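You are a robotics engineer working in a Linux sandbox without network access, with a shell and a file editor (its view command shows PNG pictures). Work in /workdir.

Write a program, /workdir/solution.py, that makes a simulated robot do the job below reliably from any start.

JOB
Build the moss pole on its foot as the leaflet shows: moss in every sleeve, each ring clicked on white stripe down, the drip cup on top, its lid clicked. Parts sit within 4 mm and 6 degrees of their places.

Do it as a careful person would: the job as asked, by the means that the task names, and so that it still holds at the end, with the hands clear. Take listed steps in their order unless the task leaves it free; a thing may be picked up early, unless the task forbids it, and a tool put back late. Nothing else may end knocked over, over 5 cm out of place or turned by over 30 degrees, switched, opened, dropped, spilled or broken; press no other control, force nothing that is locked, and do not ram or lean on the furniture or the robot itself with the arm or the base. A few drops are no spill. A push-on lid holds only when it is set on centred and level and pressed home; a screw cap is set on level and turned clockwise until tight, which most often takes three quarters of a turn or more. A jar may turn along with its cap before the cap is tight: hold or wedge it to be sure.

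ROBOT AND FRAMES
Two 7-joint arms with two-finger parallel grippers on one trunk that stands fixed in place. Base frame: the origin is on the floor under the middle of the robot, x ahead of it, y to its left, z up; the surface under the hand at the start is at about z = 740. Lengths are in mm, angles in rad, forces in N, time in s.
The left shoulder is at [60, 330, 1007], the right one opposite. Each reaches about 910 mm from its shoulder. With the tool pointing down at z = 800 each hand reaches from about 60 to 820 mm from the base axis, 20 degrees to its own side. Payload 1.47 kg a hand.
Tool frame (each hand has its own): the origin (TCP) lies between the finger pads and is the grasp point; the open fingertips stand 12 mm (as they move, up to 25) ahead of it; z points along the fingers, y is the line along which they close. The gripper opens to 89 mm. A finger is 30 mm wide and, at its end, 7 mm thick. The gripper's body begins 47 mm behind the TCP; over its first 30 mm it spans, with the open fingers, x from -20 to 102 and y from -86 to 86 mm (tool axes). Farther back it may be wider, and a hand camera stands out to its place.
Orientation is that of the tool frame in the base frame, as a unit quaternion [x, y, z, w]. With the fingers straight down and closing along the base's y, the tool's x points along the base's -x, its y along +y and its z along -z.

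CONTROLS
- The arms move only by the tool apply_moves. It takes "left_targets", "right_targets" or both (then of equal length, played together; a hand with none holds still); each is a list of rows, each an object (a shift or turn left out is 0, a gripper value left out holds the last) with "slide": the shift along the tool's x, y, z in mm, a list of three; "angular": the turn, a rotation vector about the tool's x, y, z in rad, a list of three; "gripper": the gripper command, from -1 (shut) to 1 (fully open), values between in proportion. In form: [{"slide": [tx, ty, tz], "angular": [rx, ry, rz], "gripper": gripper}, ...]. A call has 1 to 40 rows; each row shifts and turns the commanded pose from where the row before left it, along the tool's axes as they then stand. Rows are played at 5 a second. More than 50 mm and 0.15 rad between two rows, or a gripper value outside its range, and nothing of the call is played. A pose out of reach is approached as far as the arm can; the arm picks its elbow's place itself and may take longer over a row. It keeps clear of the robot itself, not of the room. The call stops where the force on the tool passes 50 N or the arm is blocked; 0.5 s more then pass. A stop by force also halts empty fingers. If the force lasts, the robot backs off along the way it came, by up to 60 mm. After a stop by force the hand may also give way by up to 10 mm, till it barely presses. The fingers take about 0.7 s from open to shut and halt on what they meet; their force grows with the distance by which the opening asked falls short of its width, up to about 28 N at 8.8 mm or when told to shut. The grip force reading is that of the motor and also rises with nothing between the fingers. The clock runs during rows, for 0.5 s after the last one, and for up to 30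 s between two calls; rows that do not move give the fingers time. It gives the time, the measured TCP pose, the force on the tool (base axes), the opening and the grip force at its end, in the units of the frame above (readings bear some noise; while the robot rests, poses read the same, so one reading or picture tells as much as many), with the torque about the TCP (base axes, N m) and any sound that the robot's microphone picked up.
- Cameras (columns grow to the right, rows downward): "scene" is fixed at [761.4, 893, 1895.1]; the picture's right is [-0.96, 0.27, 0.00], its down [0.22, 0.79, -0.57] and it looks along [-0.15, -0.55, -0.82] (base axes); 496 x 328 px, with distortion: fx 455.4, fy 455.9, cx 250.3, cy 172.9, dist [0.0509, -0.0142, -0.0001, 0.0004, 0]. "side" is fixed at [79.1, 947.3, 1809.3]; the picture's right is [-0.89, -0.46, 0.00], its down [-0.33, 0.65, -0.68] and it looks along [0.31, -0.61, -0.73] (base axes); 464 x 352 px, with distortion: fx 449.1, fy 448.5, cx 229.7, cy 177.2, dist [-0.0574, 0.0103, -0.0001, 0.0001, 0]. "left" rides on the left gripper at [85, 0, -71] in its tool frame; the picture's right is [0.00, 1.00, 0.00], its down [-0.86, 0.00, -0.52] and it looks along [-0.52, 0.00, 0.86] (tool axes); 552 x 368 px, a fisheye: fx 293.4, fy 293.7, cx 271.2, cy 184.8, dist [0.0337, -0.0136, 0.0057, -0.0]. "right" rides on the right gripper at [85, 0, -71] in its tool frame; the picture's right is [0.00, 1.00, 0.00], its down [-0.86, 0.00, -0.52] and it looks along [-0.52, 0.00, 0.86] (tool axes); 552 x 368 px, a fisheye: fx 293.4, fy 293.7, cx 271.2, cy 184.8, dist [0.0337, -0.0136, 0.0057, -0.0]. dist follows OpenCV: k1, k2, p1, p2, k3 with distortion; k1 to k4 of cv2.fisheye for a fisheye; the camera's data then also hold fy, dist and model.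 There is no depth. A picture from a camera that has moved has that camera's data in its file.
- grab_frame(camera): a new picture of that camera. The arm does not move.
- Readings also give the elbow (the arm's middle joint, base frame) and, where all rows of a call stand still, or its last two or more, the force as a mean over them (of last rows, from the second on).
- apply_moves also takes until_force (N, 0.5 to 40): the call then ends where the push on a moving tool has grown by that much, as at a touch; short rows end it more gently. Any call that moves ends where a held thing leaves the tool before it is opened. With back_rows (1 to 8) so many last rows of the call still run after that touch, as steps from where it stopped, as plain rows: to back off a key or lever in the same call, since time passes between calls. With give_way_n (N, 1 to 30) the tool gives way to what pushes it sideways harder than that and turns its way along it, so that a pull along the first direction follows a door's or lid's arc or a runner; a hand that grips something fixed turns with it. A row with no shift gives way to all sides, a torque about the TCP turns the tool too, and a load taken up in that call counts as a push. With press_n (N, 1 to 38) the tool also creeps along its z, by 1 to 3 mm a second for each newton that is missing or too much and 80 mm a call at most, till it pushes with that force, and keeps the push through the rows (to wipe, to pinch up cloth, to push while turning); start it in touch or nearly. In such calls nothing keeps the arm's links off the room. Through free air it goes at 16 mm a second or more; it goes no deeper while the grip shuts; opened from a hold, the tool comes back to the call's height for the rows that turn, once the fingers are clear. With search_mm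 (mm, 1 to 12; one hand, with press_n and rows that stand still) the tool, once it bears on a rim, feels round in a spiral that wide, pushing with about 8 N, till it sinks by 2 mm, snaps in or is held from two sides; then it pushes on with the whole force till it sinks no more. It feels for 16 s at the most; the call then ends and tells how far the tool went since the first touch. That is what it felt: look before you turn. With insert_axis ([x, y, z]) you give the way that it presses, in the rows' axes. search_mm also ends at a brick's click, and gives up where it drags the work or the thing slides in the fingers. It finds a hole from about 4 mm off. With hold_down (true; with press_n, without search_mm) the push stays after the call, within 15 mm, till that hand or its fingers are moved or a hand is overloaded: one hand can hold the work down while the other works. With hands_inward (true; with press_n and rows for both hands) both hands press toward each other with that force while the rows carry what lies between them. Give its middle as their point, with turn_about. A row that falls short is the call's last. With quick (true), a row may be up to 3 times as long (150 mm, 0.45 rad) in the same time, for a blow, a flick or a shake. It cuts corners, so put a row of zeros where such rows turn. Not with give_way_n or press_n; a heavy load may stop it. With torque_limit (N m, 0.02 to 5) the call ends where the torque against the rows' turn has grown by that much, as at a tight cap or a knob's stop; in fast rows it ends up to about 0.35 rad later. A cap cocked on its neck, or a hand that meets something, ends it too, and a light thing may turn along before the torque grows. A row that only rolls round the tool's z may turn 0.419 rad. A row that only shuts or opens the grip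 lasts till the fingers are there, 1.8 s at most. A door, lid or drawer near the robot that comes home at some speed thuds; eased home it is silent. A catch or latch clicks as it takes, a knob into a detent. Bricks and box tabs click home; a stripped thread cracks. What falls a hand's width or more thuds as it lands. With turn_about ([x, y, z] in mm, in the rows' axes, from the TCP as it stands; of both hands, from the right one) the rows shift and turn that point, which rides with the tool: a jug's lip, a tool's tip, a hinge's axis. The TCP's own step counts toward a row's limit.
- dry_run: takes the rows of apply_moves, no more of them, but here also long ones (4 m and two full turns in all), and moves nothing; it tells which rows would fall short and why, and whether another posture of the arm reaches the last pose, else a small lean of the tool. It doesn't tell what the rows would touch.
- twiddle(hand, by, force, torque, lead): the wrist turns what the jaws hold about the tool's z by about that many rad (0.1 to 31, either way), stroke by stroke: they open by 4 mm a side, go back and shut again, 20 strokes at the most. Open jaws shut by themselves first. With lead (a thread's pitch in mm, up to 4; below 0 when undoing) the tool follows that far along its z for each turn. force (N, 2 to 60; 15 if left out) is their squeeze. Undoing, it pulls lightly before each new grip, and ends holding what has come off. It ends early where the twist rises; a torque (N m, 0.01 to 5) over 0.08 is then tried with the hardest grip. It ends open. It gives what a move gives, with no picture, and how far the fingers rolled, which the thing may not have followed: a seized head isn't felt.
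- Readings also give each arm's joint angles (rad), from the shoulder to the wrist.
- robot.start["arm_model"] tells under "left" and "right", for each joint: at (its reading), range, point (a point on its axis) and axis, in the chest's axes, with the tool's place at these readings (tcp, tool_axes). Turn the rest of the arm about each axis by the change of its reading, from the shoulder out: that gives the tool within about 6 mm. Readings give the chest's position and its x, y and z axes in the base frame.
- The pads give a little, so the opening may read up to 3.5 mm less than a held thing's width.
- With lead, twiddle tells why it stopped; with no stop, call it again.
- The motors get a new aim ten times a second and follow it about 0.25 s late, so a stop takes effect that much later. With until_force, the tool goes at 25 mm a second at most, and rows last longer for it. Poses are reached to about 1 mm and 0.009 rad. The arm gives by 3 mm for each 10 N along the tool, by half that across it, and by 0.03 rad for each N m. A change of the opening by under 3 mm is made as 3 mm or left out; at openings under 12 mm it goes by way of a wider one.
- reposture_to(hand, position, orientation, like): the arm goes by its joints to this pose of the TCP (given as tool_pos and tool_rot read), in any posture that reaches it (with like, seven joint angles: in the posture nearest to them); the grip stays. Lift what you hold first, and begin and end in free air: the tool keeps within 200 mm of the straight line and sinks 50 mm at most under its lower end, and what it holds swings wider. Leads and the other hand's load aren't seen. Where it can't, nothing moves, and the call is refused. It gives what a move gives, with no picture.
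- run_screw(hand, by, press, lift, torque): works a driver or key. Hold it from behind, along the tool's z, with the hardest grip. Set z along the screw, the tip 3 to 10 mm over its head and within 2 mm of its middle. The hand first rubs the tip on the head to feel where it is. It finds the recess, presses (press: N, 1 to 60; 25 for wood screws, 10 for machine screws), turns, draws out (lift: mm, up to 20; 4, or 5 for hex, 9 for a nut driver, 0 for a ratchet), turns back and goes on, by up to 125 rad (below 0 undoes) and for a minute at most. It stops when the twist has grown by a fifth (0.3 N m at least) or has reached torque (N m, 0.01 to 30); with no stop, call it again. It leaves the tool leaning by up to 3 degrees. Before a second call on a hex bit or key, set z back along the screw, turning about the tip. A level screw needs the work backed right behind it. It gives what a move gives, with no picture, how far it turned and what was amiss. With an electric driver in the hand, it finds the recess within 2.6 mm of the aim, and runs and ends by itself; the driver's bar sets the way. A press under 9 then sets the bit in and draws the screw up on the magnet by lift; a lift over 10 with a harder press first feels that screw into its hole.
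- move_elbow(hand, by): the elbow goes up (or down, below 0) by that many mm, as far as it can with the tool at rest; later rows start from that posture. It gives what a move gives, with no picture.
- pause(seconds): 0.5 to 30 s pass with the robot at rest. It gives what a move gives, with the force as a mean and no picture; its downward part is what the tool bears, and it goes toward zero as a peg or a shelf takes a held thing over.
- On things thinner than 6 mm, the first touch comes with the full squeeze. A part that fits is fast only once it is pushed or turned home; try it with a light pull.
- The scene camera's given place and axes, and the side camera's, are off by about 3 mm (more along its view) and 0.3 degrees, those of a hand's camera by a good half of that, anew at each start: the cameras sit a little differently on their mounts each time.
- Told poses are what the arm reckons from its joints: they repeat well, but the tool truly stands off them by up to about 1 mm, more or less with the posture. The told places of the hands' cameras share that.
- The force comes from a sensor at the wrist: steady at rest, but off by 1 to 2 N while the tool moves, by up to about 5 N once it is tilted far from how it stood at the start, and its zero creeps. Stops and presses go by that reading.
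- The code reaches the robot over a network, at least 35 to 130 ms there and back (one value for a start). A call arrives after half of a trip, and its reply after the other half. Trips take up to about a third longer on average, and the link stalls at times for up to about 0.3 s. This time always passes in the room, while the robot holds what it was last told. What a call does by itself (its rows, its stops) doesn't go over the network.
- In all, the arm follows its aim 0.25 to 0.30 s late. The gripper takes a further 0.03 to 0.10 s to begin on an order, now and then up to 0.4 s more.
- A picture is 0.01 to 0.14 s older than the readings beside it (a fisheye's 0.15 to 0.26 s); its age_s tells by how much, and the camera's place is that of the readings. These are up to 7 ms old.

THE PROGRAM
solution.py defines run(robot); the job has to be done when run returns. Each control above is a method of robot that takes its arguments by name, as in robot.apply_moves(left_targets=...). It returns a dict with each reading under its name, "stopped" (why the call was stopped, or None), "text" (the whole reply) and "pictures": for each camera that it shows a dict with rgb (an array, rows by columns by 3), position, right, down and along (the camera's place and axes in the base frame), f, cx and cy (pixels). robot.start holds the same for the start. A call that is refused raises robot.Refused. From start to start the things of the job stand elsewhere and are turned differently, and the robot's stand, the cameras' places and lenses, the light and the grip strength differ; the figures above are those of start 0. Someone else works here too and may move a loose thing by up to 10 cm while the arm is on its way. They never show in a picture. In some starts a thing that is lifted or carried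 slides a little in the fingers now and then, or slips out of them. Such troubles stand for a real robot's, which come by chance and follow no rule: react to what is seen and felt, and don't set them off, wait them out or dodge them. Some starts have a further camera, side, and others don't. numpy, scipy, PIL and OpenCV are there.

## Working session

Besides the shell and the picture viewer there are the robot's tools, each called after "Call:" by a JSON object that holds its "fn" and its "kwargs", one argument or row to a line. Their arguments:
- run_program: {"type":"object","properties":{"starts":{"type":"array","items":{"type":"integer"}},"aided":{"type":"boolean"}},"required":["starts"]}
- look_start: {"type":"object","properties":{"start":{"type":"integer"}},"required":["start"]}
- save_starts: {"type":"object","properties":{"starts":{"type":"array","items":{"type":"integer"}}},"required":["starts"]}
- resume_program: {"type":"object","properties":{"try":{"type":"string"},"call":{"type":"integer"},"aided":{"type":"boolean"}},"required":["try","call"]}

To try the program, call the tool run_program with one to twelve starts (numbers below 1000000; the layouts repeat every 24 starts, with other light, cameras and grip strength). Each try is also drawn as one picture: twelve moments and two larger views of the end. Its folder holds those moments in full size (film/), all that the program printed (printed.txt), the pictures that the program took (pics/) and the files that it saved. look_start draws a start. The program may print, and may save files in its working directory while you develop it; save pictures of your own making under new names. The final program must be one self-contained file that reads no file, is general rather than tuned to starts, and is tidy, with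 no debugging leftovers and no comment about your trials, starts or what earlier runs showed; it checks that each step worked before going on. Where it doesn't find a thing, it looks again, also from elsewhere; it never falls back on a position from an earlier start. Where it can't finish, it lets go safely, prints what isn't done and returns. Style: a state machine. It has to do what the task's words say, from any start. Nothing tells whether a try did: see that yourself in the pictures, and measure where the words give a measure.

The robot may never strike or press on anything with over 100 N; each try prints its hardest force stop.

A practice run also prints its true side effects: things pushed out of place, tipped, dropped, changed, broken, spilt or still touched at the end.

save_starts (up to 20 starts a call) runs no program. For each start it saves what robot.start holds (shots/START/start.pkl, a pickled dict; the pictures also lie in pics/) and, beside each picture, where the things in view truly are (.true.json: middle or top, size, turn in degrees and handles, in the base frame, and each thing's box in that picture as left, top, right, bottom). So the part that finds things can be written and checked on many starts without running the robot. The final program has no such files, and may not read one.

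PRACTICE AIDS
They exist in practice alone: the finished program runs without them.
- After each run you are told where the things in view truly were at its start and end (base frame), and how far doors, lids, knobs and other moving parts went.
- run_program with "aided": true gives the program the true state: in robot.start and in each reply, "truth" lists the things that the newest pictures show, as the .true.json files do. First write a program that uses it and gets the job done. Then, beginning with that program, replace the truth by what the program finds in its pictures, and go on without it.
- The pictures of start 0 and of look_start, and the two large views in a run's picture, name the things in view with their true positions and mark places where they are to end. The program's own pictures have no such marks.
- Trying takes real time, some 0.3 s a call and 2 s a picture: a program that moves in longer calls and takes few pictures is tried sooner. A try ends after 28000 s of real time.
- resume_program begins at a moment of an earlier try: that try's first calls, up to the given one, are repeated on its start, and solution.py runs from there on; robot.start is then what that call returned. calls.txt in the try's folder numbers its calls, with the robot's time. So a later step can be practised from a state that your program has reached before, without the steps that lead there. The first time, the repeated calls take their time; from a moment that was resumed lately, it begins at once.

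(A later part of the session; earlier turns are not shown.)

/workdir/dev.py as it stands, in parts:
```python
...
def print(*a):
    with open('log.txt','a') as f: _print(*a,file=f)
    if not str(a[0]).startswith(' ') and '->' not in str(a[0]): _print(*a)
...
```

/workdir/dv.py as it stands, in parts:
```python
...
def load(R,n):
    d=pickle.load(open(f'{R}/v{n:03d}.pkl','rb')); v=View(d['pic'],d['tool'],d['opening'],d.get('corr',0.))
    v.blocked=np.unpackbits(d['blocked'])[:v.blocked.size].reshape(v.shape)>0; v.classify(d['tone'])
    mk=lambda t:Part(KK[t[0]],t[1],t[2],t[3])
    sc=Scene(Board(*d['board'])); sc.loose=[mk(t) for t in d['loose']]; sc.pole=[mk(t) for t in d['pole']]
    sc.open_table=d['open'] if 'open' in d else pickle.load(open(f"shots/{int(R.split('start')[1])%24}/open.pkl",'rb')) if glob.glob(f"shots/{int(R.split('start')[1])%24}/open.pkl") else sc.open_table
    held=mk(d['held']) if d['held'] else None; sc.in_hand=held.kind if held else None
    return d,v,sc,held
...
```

Call:
{"fn": "run_program", "kwargs": {
  "starts": [58,59,60,61,62,63,64,65,67,68,69,70],
  "aided": true
}}

```text
start 58: the program ran to its end; ended at 414 s after 250 calls; force stops 0; side effects: none; picture: runs/035_start58/film.png
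truly, at the start (base frame, mm): cast pole foot middle [415.0, 40.0, 763.0], turned -90.0 degrees; black mesh sleeve middle [342.0, -71.0, 791.0], turned 65.0 degrees; pressed moss core middle [346.0, 235.0, 788.0], turned -128.0 degrees; black mesh sleeve middle [317.0, 448.0, 791.0], turned -88.0 degrees; pressed moss core middle [461.0, 204.0, 788.0], turned -154.0 degrees; black mesh sleeve middle [415.0, 372.0, 791.0], turned -57.0 degrees; pressed moss core middle [278.0, 104.0, 788.0], turned -53.0 degrees; white drip cup middle [355.0, -184.0, 774.0], turned -79.0 degrees; green joining ring middle [221.0, 13.0, 763.0], turned 20.0 degrees; green joining ring middle [511.0, -133.0, 763.0], turned -107.0 degrees; green joining ring middle [211.0, -198.0, 762.0], turned -106.0 degrees; blue drip lid middle [398.0, -277.0, 762.0], turned -44.0 degrees; moss pole leaflet middle [680.0, -35.0, 873.0], turned -92.0 degrees; moss pole kit board middle [380.0, 40.0, 744.0], turned -90.0 degrees
truly, at the end (base frame, mm): cast pole foot middle [415.0, 40.0, 763.0], turned -90.0 degrees; black mesh sleeve middle [416.0, 40.0, 803.0], turned 85.0 degrees; pressed moss core middle [417.0, 40.0, 891.0], turned -154.0 degrees; black mesh sleeve middle [416.0, 40.0, 979.0], turned 164.0 degrees; pressed moss core middle [416.0, 40.0, 803.0], turned -154.0 degrees; black mesh sleeve middle [415.0, 40.0, 891.0], turned -133.0 degrees; pressed moss core middle [416.0, 40.0, 979.0], turned -62.0 degrees; white drip cup middle [416.0, 40.0, 1050.0], turned -4.0 degrees; green joining ring middle [415.0, 40.0, 939.0], turned 63.0 degrees; green joining ring middle [416.0, 40.0, 851.0], turned -94.0 degrees; green joining ring middle [416.0, 40.0, 1027.0], turned -84.0 degrees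; blue drip lid middle [416.0, 40.0, 1082.0], turned 47.0 degrees
The moss pole is built.

start 59: the program ran to its end; ended at 789 s after 465 calls; force stops 0; side effects: none; picture: runs/035_start59/film.png
truly, at the start (base frame, mm): cast pole foot middle [377.0, 20.0, 763.0], turned 59.0 degrees; black mesh sleeve middle [271.0, 414.0, 791.0], turned -88.0 degrees; pressed moss core middle [490.0, 322.0, 788.0], turned 103.0 degrees; black mesh sleeve middle [383.0, 444.0, 791.0], turned -107.0 degrees; pressed moss core middle [236.0, 129.0, 788.0], turned 54.0 degrees; black mesh sleeve middle [411.0, 373.0, 791.0], turned -176.0 degrees; pressed moss core middle [254.0, 263.0, 788.0], turned 115.0 degrees; white drip cup middle [233.0, -119.0, 774.0], turned -117.0 degrees; green joining ring middle [222.0, 6.0, 763.0], turned -61.0 degrees; green joining ring middle [489.0, -171.0, 763.0], turned -15.0 degrees; green joining ring middle [266.0, -374.0, 763.0], turned -2.0 degrees; blue drip lid middle [475.0, -260.0, 762.0], turned -123.0 degrees; moss pole kit board middle [386.0, 29.0, 744.0], turned -89.0 degrees; moss pole leaflet middle [751.0, -83.0, 873.0], turned -109.0 degrees
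truly, at the end (base frame, mm): cast pole foot middle [378.0, 20.0, 763.0], turned 59.0 degrees; black mesh sleeve middle [547.0, -55.0, 773.0], turned -139.0 degrees; pressed moss core middle [465.0, -17.0, 787.0], turned 79.0 degrees; black mesh sleeve middle [462.0, -16.0, 789.0], turned -112.0 degrees; pressed moss core middle [363.0, 25.0, 794.0], turned 66.0 degrees; black mesh sleeve middle [314.0, 125.0, 773.0], turned 32.0 degrees; pressed moss core middle [549.0, -56.0, 771.0], turned 66.0 degrees; white drip cup middle [612.0, -88.0, 768.0], turned -116.0 degrees; green joining ring middle [505.0, -34.0, 779.0], turned -159.0 degrees; green joining ring middle [423.0, -1.0, 799.0], turned -167.0 degrees; green joining ring middle [589.0, -76.0, 769.0], turned -118.0 degrees; blue drip lid middle [640.0, -102.0, 768.0], turned -116.0 degrees
Step 1: the sleeve is not where it was seen.
Step 1: the sleeve has slipped out of the fingers.
Step 3: the pole's top is not to be seen.
Step 3: the pole's top is not to be seen.
Step 11: the lid is not seen in its place.
Not sure: the sleeve of step 1 seems to sit askew; the ring of step 3 seems to sit askew; the ring of step 3 was not heard to click; the sleeve of step 7 seems to sit askew; the lid of step 11 was felt to seat and is nowhere else, but was not seen in its place.

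start 60: the program ran to its end; ended at 418 s after 260 calls; force stops 0; side effects: none; picture: runs/035_start60/film.png
truly, at the start (base frame, mm): cast pole foot middle [418.0, 39.0, 763.0], turned -89.0 degrees; black mesh sleeve middle [224.0, 57.0, 791.0], turned -69.0 degrees; pressed moss core middle [233.0, 162.0, 788.0], turned -81.0 degrees; black mesh sleeve middle [510.0, 408.0, 791.0], turned -170.0 degrees; pressed moss core middle [277.0, 313.0, 788.0], turned -169.0 degrees; black mesh sleeve middle [415.0, 380.0, 791.0], turned -55.0 degrees; pressed moss core middle [266.0, 387.0, 788.0], turned 33.0 degrees; white drip cup middle [307.0, -145.0, 774.0], turned -42.0 degrees; green joining ring middle [307.0, 153.0, 763.0], turned -78.0 degrees; green joining ring middle [513.0, -101.0, 763.0], turned 45.0 degrees; green joining ring middle [246.0, -383.0, 761.0], turned 176.0 degrees; blue drip lid middle [369.0, -375.0, 762.0], turned 1.0 degrees; moss pole kit board middle [383.0, 39.0, 744.0], turned -89.0 degrees; moss pole leaflet middle [715.0, -79.0, 873.0], turned -104.0 degrees
truly, at the end (base frame, mm): cast pole foot middle [418.0, 39.0, 763.0], turned -89.0 degrees; black mesh sleeve middle [418.0, 40.0, 803.0], turned -39.0 degrees; pressed moss core middle [419.0, 40.0, 803.0], turned -78.0 degrees; black mesh sleeve middle [418.0, 40.0, 891.0], turned 115.0 degrees; pressed moss core middle [417.0, 40.0, 891.0], turned 161.0 degrees; black mesh sleeve middle [417.0, 39.0, 979.0], turned -40.0 degrees; pressed moss core middle [418.0, 38.0, 979.0], turned -85.0 degrees; white drip cup middle [417.0, 39.0, 1050.0], turned 42.0 degrees; green joining ring middle [418.0, 40.0, 851.0], turned -92.0 degrees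; green joining ring middle [418.0, 40.0, 939.0], turned 75.0 degrees; green joining ring middle [417.0, 39.0, 1027.0], turned -34.0 degrees; blue drip lid middle [417.0, 39.0, 1082.0], turned 121.0 degrees
Step 10: the cup is not between the fingers.
Step 10: the cup is not where it was seen.
The moss pole is built.

start 61: the program ran to its end; ended at 586 s after 340 calls; force stops 0; side effects: none; picture: runs/035_start61/film.png
truly, at the start (base frame, mm): cast pole foot middle [415.0, -179.0, 763.0], turned -92.0 degrees; black mesh sleeve middle [261.0, 91.0, 791.0], turned -176.0 degrees; pressed moss core middle [516.0, -201.0, 788.0], turned 79.0 degrees; black mesh sleeve middle [465.0, 88.0, 791.0], turned -75.0 degrees; pressed moss core middle [371.0, 41.0, 788.0], turned -42.0 degrees; black mesh sleeve middle [386.0, 155.0, 791.0], turned 178.0 degrees; pressed moss core middle [526.0, 195.0, 788.0], turned -69.0 degrees; white drip cup middle [421.0, -294.0, 774.0], turned 93.0 degrees; green joining ring middle [219.0, -426.0, 763.0], turned 120.0 degrees; green joining ring middle [269.0, -107.0, 763.0], turned 2.0 degrees; green joining ring middle [505.0, -380.0, 763.0], turned -58.0 degrees; blue drip lid middle [458.0, -487.0, 762.0], turned -12.0 degrees; moss pole kit board middle [380.0, -178.0, 744.0], turned -92.0 degrees; moss pole leaflet middle [671.0, -348.0, 873.0], turned -90.0 degrees
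truly, at the end (base frame, mm): cast pole foot middle [415.0, -179.0, 763.0], turned -92.0 degrees; black mesh sleeve middle [415.0, -180.0, 979.0], turned 140.0 degrees; pressed moss core middle [415.0, -179.0, 979.0], turned -16.0 degrees; black mesh sleeve middle [416.0, -180.0, 803.0], turned -161.0 degrees; pressed moss core middle [416.0, -181.0, 803.0], turned -71.0 degrees; black mesh sleeve middle [415.0, -179.0, 891.0], turned 177.0 degrees; pressed moss core middle [414.0, -180.0, 891.0], turned -56.0 degrees; white drip cup middle [416.0, -180.0, 1050.0], turned 107.0 degrees; green joining ring middle [415.0, -180.0, 1027.0], turned 105.0 degrees; green joining ring middle [415.0, -179.0, 939.0], turned -73.0 degrees; green joining ring middle [416.0, -180.0, 851.0], turned -39.0 degrees; blue drip lid middle [416.0, -180.0, 1082.0], turned -12.0 degrees
Step 2: the moss is not between the fingers.
Step 2: the moss is not where it was seen.
Step 3: the ring is not seen in its place.
Not sure: the ring of step 3 was felt to seat and is nowhere else, but was not seen in its place.

start 62: the program ran to its end; ended at 451 s after 265 calls; force stops 0; side effects: none; picture: runs/035_start62/film.png
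truly, at the start (base frame, mm): cast pole foot middle [323.0, -69.0, 763.0], turned 32.0 degrees; black mesh sleeve middle [377.0, 424.0, 764.0], turned -179.0 degrees; pressed moss core middle [279.0, 315.0, 788.0], turned -44.0 degrees; black mesh sleeve middle [224.0, 235.0, 791.0], turned -157.0 degrees; pressed moss core middle [508.0, 152.0, 788.0], turned 38.0 degrees; black mesh sleeve middle [323.0, 193.0, 791.0], turned -120.0 degrees; pressed moss core middle [226.0, 121.0, 788.0], turned -84.0 degrees; white drip cup middle [308.0, -463.0, 774.0], turned -179.0 degrees; green joining ring middle [249.0, -208.0, 763.0], turned 140.0 degrees; green joining ring middle [493.0, -233.0, 763.0], turned 179.0 degrees; green joining ring middle [213.0, -386.0, 762.0], turned -50.0 degrees; blue drip lid middle [398.0, -373.0, 762.0], turned -68.0 degrees; moss pole kit board middle [380.0, -60.0, 744.0], turned -90.0 degrees; moss pole leaflet middle [689.0, -263.0, 873.0], turned -87.0 degrees
truly, at the end (base frame, mm): cast pole foot middle [323.0, -69.0, 763.0], turned 32.0 degrees; black mesh sleeve middle [324.0, -70.0, 979.0], turned -172.0 degrees; pressed moss core middle [323.0, -69.0, 979.0], turned -103.0 degrees; black mesh sleeve middle [324.0, -69.0, 891.0], turned 154.0 degrees; pressed moss core middle [322.0, -69.0, 891.0], turned 22.0 degrees; black mesh sleeve middle [323.0, -69.0, 803.0], turned 178.0 degrees; pressed moss core middle [323.0, -69.0, 803.0], turned -137.0 degrees; white drip cup middle [324.0, -69.0, 1050.0], turned -165.0 degrees; green joining ring middle [323.0, -69.0, 851.0], turned 167.0 degrees; green joining ring middle [324.0, -69.0, 939.0], turned -155.0 degrees; green joining ring middle [324.0, -70.0, 1027.0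], turned 84.0 degrees; blue drip lid middle [324.0, -69.0, 1082.0], turned -68.0 degrees
The moss pole is built.

start 63: the program ran to its end; ended at 424 s after 261 calls; force stops 0; side effects: none; picture: runs/035_start63/film.png
truly, at the start (base frame, mm): cast pole foot middle [515.0, -10.0, 763.0], turned -90.0 degrees; black mesh sleeve middle [330.0, 264.0, 791.0], turned 120.0 degrees; pressed moss core middle [386.0, -50.0, 788.0], turned -54.0 degrees; black mesh sleeve middle [340.0, 187.0, 791.0], turned 161.0 degrees; pressed moss core middle [572.0, 404.0, 788.0], turned -77.0 degrees; black mesh sleeve middle [438.0, 301.0, 791.0], turned -110.0 degrees; pressed moss core middle [536.0, 146.0, 788.0], turned -74.0 degrees; white drip cup middle [384.0, 41.0, 774.0], turned 48.0 degrees; green joining ring middle [516.0, -128.0, 763.0], turned -52.0 degrees; green joining ring middle [355.0, -148.0, 763.0], turned -118.0 degrees; green joining ring middle [332.0, -246.0, 763.0], turned 107.0 degrees; blue drip lid middle [576.0, -299.0, 762.0], turned 169.0 degrees; moss pole kit board middle [480.0, -10.0, 744.0], turned -90.0 degrees
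truly, at the end (base frame, mm): cast pole foot middle [515.0, -10.0, 763.0], turned -90.0 degrees; black mesh sleeve middle [515.0, -9.0, 891.0], turned 59.0 degrees; pressed moss core middle [516.0, -8.0, 891.0], turned -57.0 degrees; black mesh sleeve middle [515.0, -10.0, 803.0], turned 115.0 degrees; pressed moss core middle [516.0, -10.0, 979.0], turned -170.0 degrees; black mesh sleeve middle [516.0, -10.0, 979.0], turned -95.0 degrees; pressed moss core middle [515.0, -9.0, 803.0], turned -103.0 degrees; white drip cup middle [516.0, -10.0, 1050.0], turned -8.0 degrees; green joining ring middle [515.0, -10.0, 851.0], turned -9.0 degrees; green joining ring middle [515.0, -9.0, 939.0], turned -72.0 degrees; green joining ring middle [516.0, -10.0, 1027.0], turned 166.0 degrees; blue drip lid middle [516.0, -10.0, 1082.0], turned -132.0 degrees
The moss pole is built.

start 64: the program ran to its end; ended at 405 s after 249 calls; force stops 0; side effects: none; picture: runs/035_start64/film.png
truly, at the start (base frame, mm): cast pole foot middle [434.0, -201.0, 763.0], turned 81.0 degrees; black mesh sleeve middle [569.0, 89.0, 791.0], turned 81.0 degrees; pressed moss core middle [291.0, 48.0, 788.0], turned 36.0 degrees; black mesh sleeve middle [416.0, -1.0, 791.0], turned 162.0 degrees; pressed moss core middle [288.0, 295.0, 788.0], turned -47.0 degrees; black mesh sleeve middle [492.0, 194.0, 791.0], turned -104.0 degrees; pressed moss core middle [490.0, 45.0, 788.0], turned -122.0 degrees; white drip cup middle [306.0, -150.0, 774.0], turned 10.0 degrees; green joining ring middle [318.0, -60.0, 763.0], turned 26.0 degrees; green joining ring middle [310.0, -378.0, 763.0], turned 171.0 degrees; green joining ring middle [349.0, -478.0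, 763.0], turned -135.0 degrees; blue drip lid middle [555.0, -408.0, 762.0], turned -116.0 degrees; moss pole kit board middle [430.0, -110.0, 744.0], turned -90.0 degrees
truly, at the end (base frame, mm): cast pole foot middle [434.0, -201.0, 763.0], turned 81.0 degrees; black mesh sleeve middle [434.0, -201.0, 803.0], turned 21.0 degrees; pressed moss core middle [433.0, -201.0, 891.0], turned -9.0 degrees; black mesh sleeve middle [434.0, -201.0, 891.0], turned 103.0 degrees; pressed moss core middle [432.0, -201.0, 979.0], turned -97.0 degrees; black mesh sleeve middle [434.0, -201.0, 979.0], turned -164.0 degrees; pressed moss core middle [434.0, -200.0, 803.0], turned 179.0 degrees; white drip cup middle [433.0, -200.0, 1050.0], turned -20.0 degrees; green joining ring middle [434.0, -201.0, 851.0], turned 27.0 degrees; green joining ring middle [434.0, -201.0, 1027.0], turned 160.0 degrees; green joining ring middle [434.0, -201.0, 939.0], turned -59.0 degrees; blue drip lid middle [433.0, -200.0, 1082.0], turned -131.0 degrees
The moss pole is built.

start 65: the program ran to its end; ended at 440 s after 290 calls; force stops 0; side effects: none; picture: runs/035_start65/film.png
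truly, at the start (base frame, mm): cast pole foot middle [451.0, 32.0, 763.0], turned -169.0 degrees; black mesh sleeve middle [572.0, -45.0, 791.0], turned 123.0 degrees; pressed moss core middle [316.0, 107.0, 788.0], turned 102.0 degrees; black mesh sleeve middle [557.0, 300.0, 791.0], turned -175.0 degrees; pressed moss core middle [382.0, 272.0, 788.0], turned -177.0 degrees; black mesh sleeve middle [459.0, 337.0, 791.0], turned 99.0 degrees; pressed moss core middle [307.0, 265.0, 788.0], turned -150.0 degrees; white drip cup middle [314.0, -165.0, 774.0], turned -55.0 degrees; green joining ring middle [314.0, -56.0, 763.0], turned -146.0 degrees; green joining ring middle [262.0, -300.0, 762.0], turned -120.0 degrees; green joining ring middle [350.0, -361.0, 763.0], turned -74.0 degrees; blue drip lid middle [529.0, -325.0, 762.0], turned -154.0 degrees; moss pole kit board middle [430.0, 40.0, 744.0], turned -90.0 degrees; moss pole leaflet middle [769.0, -56.0, 873.0], turned -83.0 degrees
truly, at the end (base frame, mm): cast pole foot middle [451.0, 32.0, 763.0], turned -169.0 degrees; black mesh sleeve middle [451.0, 32.0, 803.0], turned 136.0 degrees; pressed moss core middle [450.0, 33.0, 803.0], turned 92.0 degrees; black mesh sleeve middle [452.0, 32.0, 891.0], turned -178.0 degrees; pressed moss core middle [452.0, 31.0, 891.0], turned 133.0 degrees; black mesh sleeve middle [452.0, 31.0, 979.0], turned 6.0 degrees; pressed moss core middle [452.0, 32.0, 979.0], turned -167.0 degrees; white drip cup middle [452.0, 32.0, 1050.0], turned -25.0 degrees; green joining ring middle [451.0, 32.0, 851.0], turned -132.0 degrees; green joining ring middle [452.0, 32.0, 939.0], turned -36.0 degrees; green joining ring middle [452.0, 31.0, 1027.0], turned 27.0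 degrees; blue drip lid middle [452.0, 32.0, 1082.0], turned -124.0 degrees
Step 10: the cup is not where it was seen.
The moss pole is built.

start 67: the program ran to its end; ended at 442 s after 282 calls; force stops 0; side effects: none; picture: runs/035_start67/film.png
truly, at the start (base frame, mm): cast pole foot middle [454.0, 45.0, 763.0], turned -149.0 degrees; black mesh sleeve middle [587.0, 205.0, 791.0], turned 72.0 degrees; pressed moss core middle [375.0, 352.0, 788.0], turned -59.0 degrees; black mesh sleeve middle [514.0, 471.0, 764.0], turned -180.0 degrees; pressed moss core middle [396.0, 251.0, 788.0], turned 11.0 degrees; black mesh sleeve middle [523.0, 301.0, 791.0], turned 132.0 degrees; pressed moss core middle [434.0, 458.0, 760.0], turned -2.0 degrees; white drip cup middle [615.0, -171.0, 774.0], turned -89.0 degrees; green joining ring middle [598.0, 102.0, 763.0], turned -152.0 degrees; green joining ring middle [473.0, -184.0, 763.0], turned -48.0 degrees; green joining ring middle [365.0, -334.0, 761.0], turned -32.0 degrees; blue drip lid middle [573.0, -390.0, 762.0], turned -111.0 degrees; moss pole kit board middle [532.0, -17.0, 744.0], turned -89.0 degrees
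truly, at the end (base frame, mm): cast pole foot middle [455.0, 45.0, 763.0], turned -149.0 degrees; black mesh sleeve middle [455.0, 45.0, 803.0], turned 56.0 degrees; pressed moss core middle [454.0, 45.0, 891.0], turned -15.0 degrees; black mesh sleeve middle [454.0, 45.0, 979.0], turned 130.0 degrees; pressed moss core middle [454.0, 46.0, 803.0], turned -12.0 degrees; black mesh sleeve middle [454.0, 45.0, 891.0], turned 87.0 degrees; pressed moss core middle [455.0, 46.0, 979.0], turned 32.0 degrees; white drip cup middle [454.0, 45.0, 1050.0], turned -43.0 degrees; green joining ring middle [455.0, 45.0, 851.0], turned -168.0 degrees; green joining ring middle [454.0, 45.0, 939.0], turned -35.0 degrees; green joining ring middle [454.0, 45.0, 1027.0], turned 42.0 degrees; blue drip lid middle [454.0, 45.0, 1082.0], turned -81.0 degrees
The moss pole is built.

start 68: the program ran to its end; ended at 412 s after 259 calls; force stops 0; side effects: none; picture: runs/035_start68/film.png
truly, at the start (base frame, mm): cast pole foot middle [415.0, -113.0, 763.0], turned -88.0 degrees; black mesh sleeve middle [223.0, 87.0, 791.0], turned -71.0 degrees; pressed moss core middle [419.0, 41.0, 788.0], turned -2.0 degrees; black mesh sleeve middle [519.0, 141.0, 791.0], turned 128.0 degrees; pressed moss core middle [489.0, 51.0, 788.0], turned -140.0 degrees; black mesh sleeve middle [403.0, 154.0, 791.0], turned -169.0 degrees; pressed moss core middle [357.0, 82.0, 788.0], turned 101.0 degrees; white drip cup middle [328.0, -455.0, 774.0], turned 81.0 degrees; green joining ring middle [278.0, -77.0, 763.0], turned -125.0 degrees; green joining ring middle [237.0, -248.0, 763.0], turned 87.0 degrees; green joining ring middle [235.0, -429.0, 763.0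], turned -58.0 degrees; blue drip lid middle [507.0, -381.0, 762.0], turned -23.0 degrees; moss pole kit board middle [380.0, -114.0, 744.0], turned -88.0 degrees
truly, at the end (base frame, mm): cast pole foot middle [415.0, -113.0, 763.0], turned -88.0 degrees; black mesh sleeve middle [415.0, -113.0, 979.0], turned -86.0 degrees; pressed moss core middle [414.0, -114.0, 891.0], turned -51.0 degrees; black mesh sleeve middle [415.0, -113.0, 803.0], turned 49.0 degrees; pressed moss core middle [414.0, -113.0, 803.0], turned 173.0 degrees; black mesh sleeve middle [415.0, -113.0, 891.0], turned -169.0 degrees; pressed moss core middle [415.0, -112.0, 979.0], turned 100.0 degrees; white drip cup middle [415.0, -112.0, 1050.0], turned 170.0 degrees; green joining ring middle [415.0, -113.0, 939.0], turned -123.0 degrees; green joining ring middle [415.0, -113.0, 851.0], turned 116.0 degrees; green joining ring middle [415.0, -113.0, 1027.0], turned 78.0 degrees; blue drip lid middle [415.0, -112.0, 1082.0], turned 21.0 degrees
Step 8: the moss is not between the fingers.
Step 8: the moss is not where it was seen.
The moss pole is built.

start 69: the program ran to its end; ended at 497 s after 297 calls; force stops 0; side effects: none; picture: runs/035_start69/film.png
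truly, at the start (base frame, mm): cast pole foot middle [380.0, -70.0, 763.0], turned -66.0 degrees; black mesh sleeve middle [274.0, 345.0, 791.0], turned -127.0 degrees; pressed moss core middle [310.0, 52.0, 788.0], turned 57.0 degrees; black mesh sleeve middle [476.0, 351.0, 791.0], turned 33.0 degrees; pressed moss core middle [467.0, 227.0, 788.0], turned -147.0 degrees; black mesh sleeve middle [380.0, 289.0, 791.0], turned -37.0 degrees; pressed moss core middle [232.0, 104.0, 788.0], turned -103.0 degrees; white drip cup middle [505.0, -88.0, 774.0], turned 83.0 degrees; green joining ring middle [218.0, -157.0, 761.0], turned 44.0 degrees; green joining ring middle [327.0, -372.0, 763.0], turned 20.0 degrees; green joining ring middle [246.0, -459.0, 763.0], turned -111.0 degrees; blue drip lid middle [475.0, -371.0, 762.0], turned 104.0 degrees; moss pole leaflet middle [720.0, -252.0, 873.0], turned -83.0 degrees; moss pole kit board middle [388.0, -65.0, 744.0], turned -89.0 degrees
truly, at the end (base frame, mm): cast pole foot middle [380.0, -71.0, 763.0], turned -66.0 degrees; black mesh sleeve middle [380.0, -71.0, 891.0], turned -114.0 degrees; pressed moss core middle [379.0, -70.0, 803.0], turned 42.0 degrees; black mesh sleeve middle [380.0, -70.0, 803.0], turned -28.0 degrees; pressed moss core middle [380.0, -72.0, 979.0], turned 139.0 degrees; black mesh sleeve middle [380.0, -71.0, 979.0], turned 90.0 degrees; pressed moss core middle [379.0, -71.0, 891.0], turned -134.0 degrees; white drip cup middle [380.0, -71.0, 1050.0], turned 116.0 degrees; green joining ring middle [380.0, -70.0, 851.0], turned 84.0 degrees; green joining ring middle [380.0, -71.0, 939.0], turned 108.0 degrees; green joining ring middle [380.0, -71.0, 1027.0], turned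 21.0 degrees; blue drip lid middle [380.0, -71.0, 1082.0], turned 120.0 degrees
Step 4: the sleeve is not where it was seen.
Step 4: the sleeve has slipped out of the fingers.
The moss pole is built.

start 70: the program ran to its end; ended at 424 s after 259 calls; force stops 0; side effects: none; picture: runs/035_start70/film.png
truly, at the start (base frame, mm): cast pole foot middle [488.0, 59.0, 763.0], turned 24.0 degrees; black mesh sleeve middle [615.0, 319.0, 791.0], turned -73.0 degrees; pressed moss core middle [333.0, -29.0, 788.0], turned -151.0 degrees; black mesh sleeve middle [617.0, 405.0, 791.0], turned -53.0 degrees; pressed moss core middle [363.0, 97.0, 788.0], turned -50.0 degrees; black mesh sleeve middle [495.0, 423.0, 791.0], turned -128.0 degrees; pressed moss core middle [352.0, 405.0, 788.0], turned 169.0 degrees; white drip cup middle [611.0, -87.0, 774.0], turned 52.0 degrees; green joining ring middle [359.0, -157.0, 763.0], turned -3.0 degrees; green joining ring middle [320.0, -336.0, 762.0], turned 67.0 degrees; green joining ring middle [417.0, -259.0, 763.0], turned 13.0 degrees; blue drip lid middle [551.0, -284.0, 762.0], turned -156.0 degrees; moss pole kit board middle [487.0, 49.0, 744.0], turned -90.0 degrees; moss pole leaflet middle [834.0, -148.0, 873.0], turned -81.0 degrees
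truly, at the end (base frame, mm): cast pole foot middle [488.0, 59.0, 763.0], turned 24.0 degrees; black mesh sleeve middle [489.0, 59.0, 803.0], turned -133.0 degrees; pressed moss core middle [490.0, 60.0, 891.0], turned -162.0 degrees; black mesh sleeve middle [490.0, 60.0, 891.0], turned -113.0 degrees; pressed moss core middle [488.0, 60.0, 803.0], turned -60.0 degrees; black mesh sleeve middle [490.0, 60.0, 979.0], turned 157.0 degrees; pressed moss core middle [490.0, 61.0, 979.0], turned 77.0 degrees; white drip cup middle [490.0, 60.0, 1050.0], turned 81.0 degrees; green joining ring middle [489.0, 59.0, 851.0], turned 41.0 degrees; green joining ring middle [490.0, 60.0, 1027.0], turned 141.0 degrees; green joining ring middle [490.0, 60.0, 939.0], turned 108.0 degrees; blue drip lid middle [490.0, 60.0, 1082.0], turned 170.0 degrees
Step 6: the hand met something on its way down.
Step 6: the ring is not where it was seen.
The moss pole is built.
```

```bash
cd /workdir && cut -c1-220 runs/035_start59/log.txt | sed -e 's/the force on the tool changed by as much as was asked/FORCE/' | head -120
```

```text
  22.1 v4 survey->CHOOSE cpu3.2 board[384.0, 28.0] sleeve[270.1, 413.6, 791.5]/0 sleeve[410.7, 373.2, 791.5]/0 sleeve[383.4, 444.0, 791.5]/0 moss[489.8, 322.0, 788.5]/0 moss[253.4, 262.2, 788.5]/0 moss[235.8, 128.0, 788.
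  30.6 v4 choose->APPROACH cpu1.8 left sleeve[410.7, 373.2, 791.5]/0 relay=False cost14.7 z[0.0, 0.0, -1.0] q[1.1, -0.7, -1.1, 2.5, -0.7, 1.1, 2.3]
Step 1: the sleeve is not where it was seen.
  31.7 v5 approach->CHOOSE cpu0.2 sleeve[410.7, 373.2, 791.5]/0
  40.8 v5 choose->APPROACH cpu2.8 right sleeve[340.4, 319.7, 791.5]/0 relay=False cost11.9 z[0.19, 0.05, -0.98] q[0.7, 1.1, 1.2, 1.0, -1.2, 1.4, 1.4]
  45.2 v6 approach->GRASP cpu0.1 sleeve[343.3, 322.8, 791.5]/0
  49.8 v7 grasp->CARRY cpu0.1 sleeve[343.1, 322.6, 790.2]/0 q0.97 held[-11.3, 0.0, 79.5] tilt11.3 w47.2 c-1.3
      !52.6 right at [345.0, 75.2, 882.0] F[0.1, 0.3, -0.1] w0.0  the held thing left the tool []
      reposture right False [345.0, 76.0, 882.0] [0.13, 0.44, 1.01, 1.94, -0.59, 1.15, 2.46] [0.03, -0.03, -0.05, 0.01, 0.03, -0.02, -0.02]
  52.6 v7 carry->RECOVER cpu0.1 
Step 1: the sleeve has slipped out of the fingers.
  56.0 v7 recover->CHECK cpu0.0 
  58.9 v8 check->STRAIGHTEN cpu0.1 sleeve[375.3, 22.8, 803.5]/0 q0.27
  70.7 v8 straighten->CHECK cpu0.0 
  77.2 v10 check->STRAIGHTEN cpu0.2 sleeve[379.5, 16.6, 803.5]/0 q0.30
  87.0 v10 straighten->CHECK cpu0.0 
  93.5 v12 check->STRAIGHTEN cpu0.2 sleeve[379.1, 16.5, 803.5]/0 q0.30
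 103.3 v12 straighten->CHECK cpu0.0 
 109.8 v14 check->STRAIGHTEN cpu0.2 sleeve[379.7, 16.1, 803.5]/0 q0.30
 119.6 v14 straighten->CHECK cpu0.0 
 126.0 v16 check->CHOOSE cpu0.3 sleeve[379.3, 16.5, 803.5]/0 q0.31
 130.8 v16 choose->APPROACH cpu2.7 right moss[235.8, 128.0, 788.5]/0 relay=False cost7.1 z[0.0, 0.0, -1.0] q[-0.9, -0.3, 2.0, 2.1, 0.4, 1.0, 2.0]
 135.6 v17 approach->GRASP cpu0.1 moss[236.4, 128.7, 788.5]/0
 140.5 v18 grasp->CARRY cpu0.1 moss[236.8, 127.6, 788.3]/1 q0.90 held[0.5, 0.0, 80.6] tilt0.1 w40.3 c-1.3
 141.7 v18 carry->AIM cpu0.1 
 144.5 v19 aim->SEAT cpu0.3  held[-0.2, 0.6, 81.4] tilt0.8 w40.3 c-1.3 qh0.79 n48 rim[378.8, 18.0, 846.1] qs0.50 seat[378.8, 19.1, 845.5]
 152.4 v19 seat->CHECK cpu0.0  at[379.0, 18.5, 875.4] clicks=0
 155.5 v20 check->CHOOSE cpu0.1 sleeve[378.8, 16.5, 803.5]/0 q0.16
 159.6 v20 choose->APPROACH cpu2.7 right ring[489.7, -171.2, 763.5]/0 relay=False cost8.6 z[0.0, 0.0, -1.0] q[-1.5, -0.3, 1.8, 2.2, 0.4, 0.9, 1.6]
 166.0 v21 approach->GRASP cpu0.1 ring[489.2, -172.3, 763.5]/0
 170.7 v22 grasp->CARRY cpu0.1 ring[489.1, -172.4, 763.8]/1 q0.92 held[0.4, -0.0, 24.6] tilt-0.2 w55.7 c-1.3
 174.4 v22 carry->AIM cpu0.4 
Step 3: the pole's top is not to be seen.
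 175.5 v23 aim->SURVEY cpu0.1  held[0.6, 0.3, 24.3] tilt0.0 w55.7 c-1.3 qh0.85 n12 rimNone qs0.09 seat[378.8, 19.1, 845.5]
 206.8 v27 survey->CARRY cpu1.9 board[384.0, 28.0] sleeve[270.5, 413.8, 791.5]/0 sleeve[382.9, 444.0, 791.5]/0 moss[489.7, 322.1, 788.5]/0 moss[253.8, 262.9, 788.5]/0 ring[266.4, -374.5, 763.5]/0 ring[221.7, 5.4, 763.0]/
 213.1 v27 carry->AIM cpu0.1 
Step 3: the pole's top is not to be seen.
 214.2 v28 aim->SURVEY cpu0.1  held[-1.4, 0.4, 21.5] tilt-1.4 w54.7 c-1.3 qh0.97 n12 rimNone qs0.31 seat[378.8, 19.1, 845.5]
 244.5 v32 survey->CARRY cpu1.9 board[384.0, 28.0] sleeve[382.9, 443.8, 791.5]/0 sleeve[270.5, 413.6, 791.5]/0 moss[489.8, 322.1, 788.5]/0 moss[253.8, 262.4, 788.5]/0 ring[266.3, -374.4, 763.5]/0 ring[221.8, 5.3, 763.0]/
      reposture right True [454.0, -182.0, 1132.0] [1.05, 0.01, -0.73, 1.53, 0.07, 1.8, 2.55] [-0.16, 0.01, 0.16, -0.01, 0.0, 0.01, -0.01]
 251.8 v32 carry->AIM cpu0.3 
 254.7 v33 aim->SEAT cpu0.1  held[-1.5, -0.0, 21.1] tilt-1.7 w54.7 c-1.3 qh0.94 n12 rim[377.2, 18.5, 846.0] qs0.53 seat[376.6, 16.4, 857.1]
      !259.6 right at [377.1, 17.1, 851.7] F[-0.2, -0.2, 0.7] w54.7  FORCE []
      !262.4 right at [378.7, 19.7, 850.4] F[0.2, -0.3, 0.1] w54.7  FORCE []
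 264.4 v33 seat->CHECK cpu0.0  at[376.9, 17.6, 850.8] clicks=0
 268.4 v34 check->PRESS cpu0.1 ring[377.2, 19.4, 846.0]/0 q0.97
      !276.8 right at [380.0, 22.7, 868.1] F[-0.3, -0.6, 1.8] w0.0  FORCE []
 278.2 v34 press->CHECK cpu0.0 
 281.9 v35 check->PRESS cpu0.1 ring[378.4, 20.5, 846.4]/0 q0.98
      !291.5 right at [382.6, 23.3, 868.0] F[-0.4, -0.7, 2.2] w0.0  FORCE []
 292.9 v35 press->CHECK cpu0.0 
 296.5 v36 check->PRESS cpu0.1 ring[380.2, 22.2, 846.2]/0 q0.98
      !306.1 right at [383.5, 24.5, 867.8] F[-0.1, -0.7, 2.3] w0.0  FORCE []
 307.5 v36 press->CHECK cpu0.0 
 311.0 v37 check->STRAIGHTEN cpu0.1 ring[381.3, 23.9, 846.3]/0 q0.97
 317.2 v37 straighten->CARRY cpu0.0 
 320.7 v37 carry->AIM cpu0.3 
 323.4 v38 aim->SEAT cpu0.1  held[-1.4, 0.5, 34.1] tilt-2.3 w54.7 c-1.3 qh0.97 n12 rim[377.2, 18.9, 846.0] qs0.32 seat[376.9, 16.2, 870.0]
      !328.2 right at [377.4, 15.9, 865.2] F[-0.2, 0.2, 0.6] w54.7  FORCE []
      !330.9 right at [378.4, 16.9, 865.2] F[0.0, -0.3, 1.7] w54.7  FORCE []
 332.9 v38 seat->CHECK cpu0.0  at[376.3, 14.3, 864.8] clicks=0
 335.9 v39 check->CHOOSE cpu0.1 ring[377.5, 17.4, 846.1]/0 q0.92
 343.4 v39 choose->APPROACH cpu1.6 left sleeve[382.9, 443.8, 791.5]/0 relay=False cost15.9 z[-0.28, -0.28, -0.92] q[1.2, -0.3, -1.6, 2.2, -0.1, 1.3, 0.5]
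 348.6 v40 approach->GRASP cpu0.1 sleeve[380.7, 442.6, 791.5]/0
 353.1 v41 grasp->CARRY cpu0.1 sleeve[380.3, 442.5, 791.1]/0 q0.81 held[23.8, 0.0, 79.0] tilt-22.4 w47.7 c-0.4
 356.3 v41 carry->AIM cpu0.3 
 358.7 v42 aim->SEAT cpu0.2  held[24.2, -0.8, 78.5] tilt-23.1 w47.7 c-1.7 qh0.82 n38 rim[378.1, 20.1, 863.7] qs0.85 seat[385.4, 26.3, 929.3]
      !362.8 left at [385.2, 26.7, 940.5] F[0.4, 0.0, -0.4] w47.7  FORCE []
      !365.9 left at [385.1, 25.6, 924.8] F[0.6, 0.3, 0.3] w47.7  FORCE []
 367.1 v42 seat->CHECK cpu0.0  at[385.2, 25.7, 924.7] clicks=0
 370.8 v43 check->STRAIGHTEN cpu0.1 sleeve[379.0, 21.2, 891.5]/0 q0.51
      !378.0 left at [384.4, 26.8, 933.8] F[0.7, 0.1, 0.7] w47.7  FORCE []
 379.2 v43 straighten->CHECK cpu0.0 
 382.5 v44 check->CHOOSE cpu0.1 sleeve[375.3, 18.3, 891.5]/0 q0.52
 385.8 v44 choose->APPROACH cpu1.8 left moss[489.8, 322.1, 788.5]/0 relay=False cost8.8 z[0.0, 0.0, -1.0] q[1.5, -0.3, -1.5, 2.3, -0.4, 0.9, 1.9]
 390.3 v45 approach->GRASP cpu0.1 moss[489.8, 320.5, 788.5]/0
 394.4 v46 grasp->CARRY cpu0.1 moss[489.7, 320.7, 789.1]/1 q0.93 held[0.3, -0.0, 81.0] tilt0.1 w39.7 c-1.1
 397.1 v46 carry->AIM cpu0.3 
 399.7 v47 aim->SEAT cpu0.2  held[-2.8, -1.0, 88.7] tilt4.2 w39.7 c-1.7 qh0.63 n38 rim[377.6, 20.3, 933.4] qs0.81 seat[374.2, 18.3, 940.1]
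 407.8 v47 seat->CHECK cpu0.0  at[375.0, 18.0, 969.6] clicks=0
 411.1 v48 check->CHOOSE cpu0.1 sleeve[380.0, 20.8, 890.3]/0 q0.69
 414.4 v48 choose->APPROACH cpu1.7 left ring[221.8, 5.3, 763.0]/19 relay=False cost11.8 z[0.33, 0.0, -0.94] q[2.0, -0.4, -0.7, 2.6, -0.8, 0.9, 1.6]
 420.7 v49 approach->GRASP cpu0.1 ring[219.6, 6.6, 762.5]/18
 426.1 v50 grasp->CARRY cpu0.1 ring[219.5, 6.1, 763.7]/18 q0.98 held[-0.0, 0.0, 24.3] tilt-0.0 w56.0 c-1.7
 429.0 v50 carry->AIM cpu0.4 
 431.6 v51 aim->SEAT cpu0.1  held[0.4, -0.4, 24.3] tilt-0.3 w56.0 c-2.3 qh0.98 n12 rim[378.1, 20.7, 933.4] qs0.47 seat[377.9, 20.2, 947.7]
      !436.3 left at [377.4, 18.9, 945.2] F[-0.1, 0.0, 0.3] w56.0  FORCE []
      !439.5 left at [379.8, 17.5, 938.1] F[-1.6, 1.3, 20.3] w56.0 None ['heard: snap']
      push end [379.8, 17.5, 938.1] F[-1.6, 1.3, 20.3]
 441.5 v51 seat->CHECK cpu0.0  at[377.1, 20.3, 937.4] clicks=1
 445.0 v52 check->STRAIGHTEN cpu0.1 ring[377.5, 25.8, 935.0]/0 q0.98
      !451.9 left at [378.4, 20.5, 953.2] F[0.0, 0.1, -0.1] w56.0  FORCE []
 452.9 v52 straighten->CHECK cpu0.0 
 456.0 v53 check->CHOOSE cpu0.1 ring[375.7, 21.1, 935.2]/0 q0.99
 464.1 v53 choose->APPROACH cpu1.0 right sleeve[270.5, 413.6, 791.5]/0 relay=False cost16.1 z[-0.19, 0.34, -0.92] q[0.8, 1.2, 1.0, 0.8, -0.7, 1.2, 2.5]
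 469.5 v54 approach->GRASP cpu0.1 sleeve[271.0, 413.8, 791.5]/0
 474.1 v55 grasp->CARRY cpu0.1 sleeve[271.2, 414.0, 790.7]/1 q0.91 held[24.6, 0.0, 79.7] tilt-22.3 w47.7 c-1.3
 476.6 v55 carry->AIM cpu0.1 
 479.0 v56 aim->SEAT cpu0.2  held[24.4, 0.5, 80.2] tilt-21.5 w47.7 c-1.3 qh0.78 n38 rim[381.8, 20.6, 953.0] qs0.81 seat[389.2, 21.0, 1020.4]
      !483.5 right at [389.8, 21.4, 1029.0] F[-0.4, 0.1, 0.9] w47.7  FORCE []
      !485.0 right at [390.0, 21.5, 1029.0] F[-0.6, 0.0, 1.3] w47.7  FORCE []
      !502.2 right at [390.8, 21.5, 1028.6] F[-0.7, 0.1, 6.5] w47.7 None ['the right tool went since the first touch: [1.1, 0.0, -0.4]']
      !504.7 right at [390.2, 20.7, 1016.4] F[-0.7, 0.0, 0.7] w47.7  FORCE []
 505.7 v56 seat->CHECK cpu0.0  at[390.9, 20.1, 1016.3] clicks=0
 508.9 v57 check->STRAIGHTEN cpu0.1 sleeve[385.3, 21.5, 977.4]/1 q0.54
      !516.0 right at [391.1, 20.4, 1019.5] F[-0.7, 0.1, 1.3] w47.7  FORCE []
 517.2 v57 straighten->CHECK cpu0.0 
 520.5 v58 check->STRAIGHTEN cpu0.1 sleeve[386.8, 20.5, 979.5]/0 q0.48
      !527.3 right at [390.5, 21.1, 1022.1] F[-0.4, 0.0, 0.6] w47.7  FORCE []
 528.3 v58 straighten->CHECK cpu0.0 
 531.4 v59 check->STRAIGHTEN cpu0.1 sleeve[385.8, 20.6, 979.5]/0 q0.47
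      !538.1 right at [390.4, 20.3, 1022.4] F[-0.1, -0.1, 1.4] w47.7  FORCE []
 539.1 v59 straighten->CHECK cpu0.0 
 542.2 v60 check->STRAIGHTEN cpu0.1 sleeve[385.6, 20.3, 979.7]/0 q0.47
      !548.8 right at [389.2, 20.4, 1022.0] F[-0.5, -0.1, 0.9] w47.7  FORCE []
 550.0 v60 straighten->CHECK cpu0.0 
 553.3 v61 check->CHOOSE cpu0.1 sleeve[385.6, 20.8, 979.5]/0 q0.49
 557.6 v61 choose->APPROACH cpu1.3 right moss[253.8, 262.4, 788.5]/0 relay=False cost8.8 z[0.0, 0.0, -1.0] q[0.7, 0.7, 0.7, 1.4, -0.5, 1.2, 1.8]
 562.2 v62 approach->GRASP cpu0.1 moss[254.7, 262.6, 788.5]/0
 566.5 v63 grasp->CARRY cpu0.1 moss[255.2, 262.4, 788.1]/1 q0.91 held[0.6, 0.0, 81.3] tilt0.1 w40.0 c-1.3
```

```bash
cd /workdir && OMP_NUM_THREADS=1 python dv.py 35:59 om 8 10 16 && python - <<'EOF'
import pickle
for n in (8,10,16,19,20,23):
    d=pickle.load(open(f'runs/035_start59/v{n:03d}.pkl','rb'))
    print(n,[(t['name'].split()[-1],t['centre'],t['tilt']) for t in d['truth'] if t['name'].split()[-1] in('sleeve','core','foot')])
EOF
```

```text
8 [('foot', [377.0, 20.0, 763.0], 0), ('sleeve', [271.0, 414.0, 791.0], 0), ('core', [490.0, 322.0, 788.0], 0), ('sleeve', [383.0, 444.0, 791.0], 0), ('core', [236.0, 129.0, 788.0], 0), ('sleeve', [313.0, 125.0, 773.0], 90), ('core', [254.0, 263.0, 788.0], 0)]
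10 [('foot', [377.0, 20.0, 763.0], 0), ('sleeve', [271.0, 414.0, 791.0], 0), ('core', [490.0, 322.0, 788.0], 0), ('sleeve', [383.0, 444.0, 791.0], 0), ('core', [236.0, 129.0, 788.0], 0), ('sleeve', [313.0, 125.0, 773.0], 90), ('core', [254.0, 263.0, 788.0], 0)]
16 [('foot', [377.0, 20.0, 763.0], 0), ('sleeve', [271.0, 414.0, 791.0], 0), ('core', [490.0, 322.0, 788.0], 0), ('sleeve', [383.0, 444.0, 791.0], 0), ('core', [236.0, 129.0, 788.0], 0), ('sleeve', [313.0, 125.0, 773.0], 90), ('core', [254.0, 263.0, 788.0], 0)]
19 [('foot', [377.0, 20.0, 763.0], 0), ('sleeve', [271.0, 414.0, 791.0], 0), ('core', [490.0, 322.0, 788.0], 0), ('sleeve', [383.0, 444.0, 791.0], 0), ('core', [354.0, 60.0, 910.0], 0), ('sleeve', [313.0, 125.0, 773.0], 90), ('core', [254.0, 263.0, 788.0], 0)]
20 [('foot', [377.0, 20.0, 763.0], 0), ('sleeve', [271.0, 414.0, 791.0], 0), ('core', [490.0, 322.0, 788.0], 0), ('sleeve', [383.0, 444.0, 791.0], 0), ('core', [379.0, 18.0, 800.0], 0), ('sleeve', [313.0, 125.0, 773.0], 90), ('core', [254.0, 263.0, 788.0], 0)]
23 [('foot', [377.0, 20.0, 763.0], 0), ('sleeve', [271.0, 414.0, 791.0], 0), ('core', [490.0, 322.0, 788.0], 0), ('sleeve', [383.0, 444.0, 791.0], 0), ('core', [379.0, 18.0, 800.0], 0), ('sleeve', [313.0, 125.0, 773.0], 90), ('core', [254.0, 263.0, 788.0], 0)]
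```

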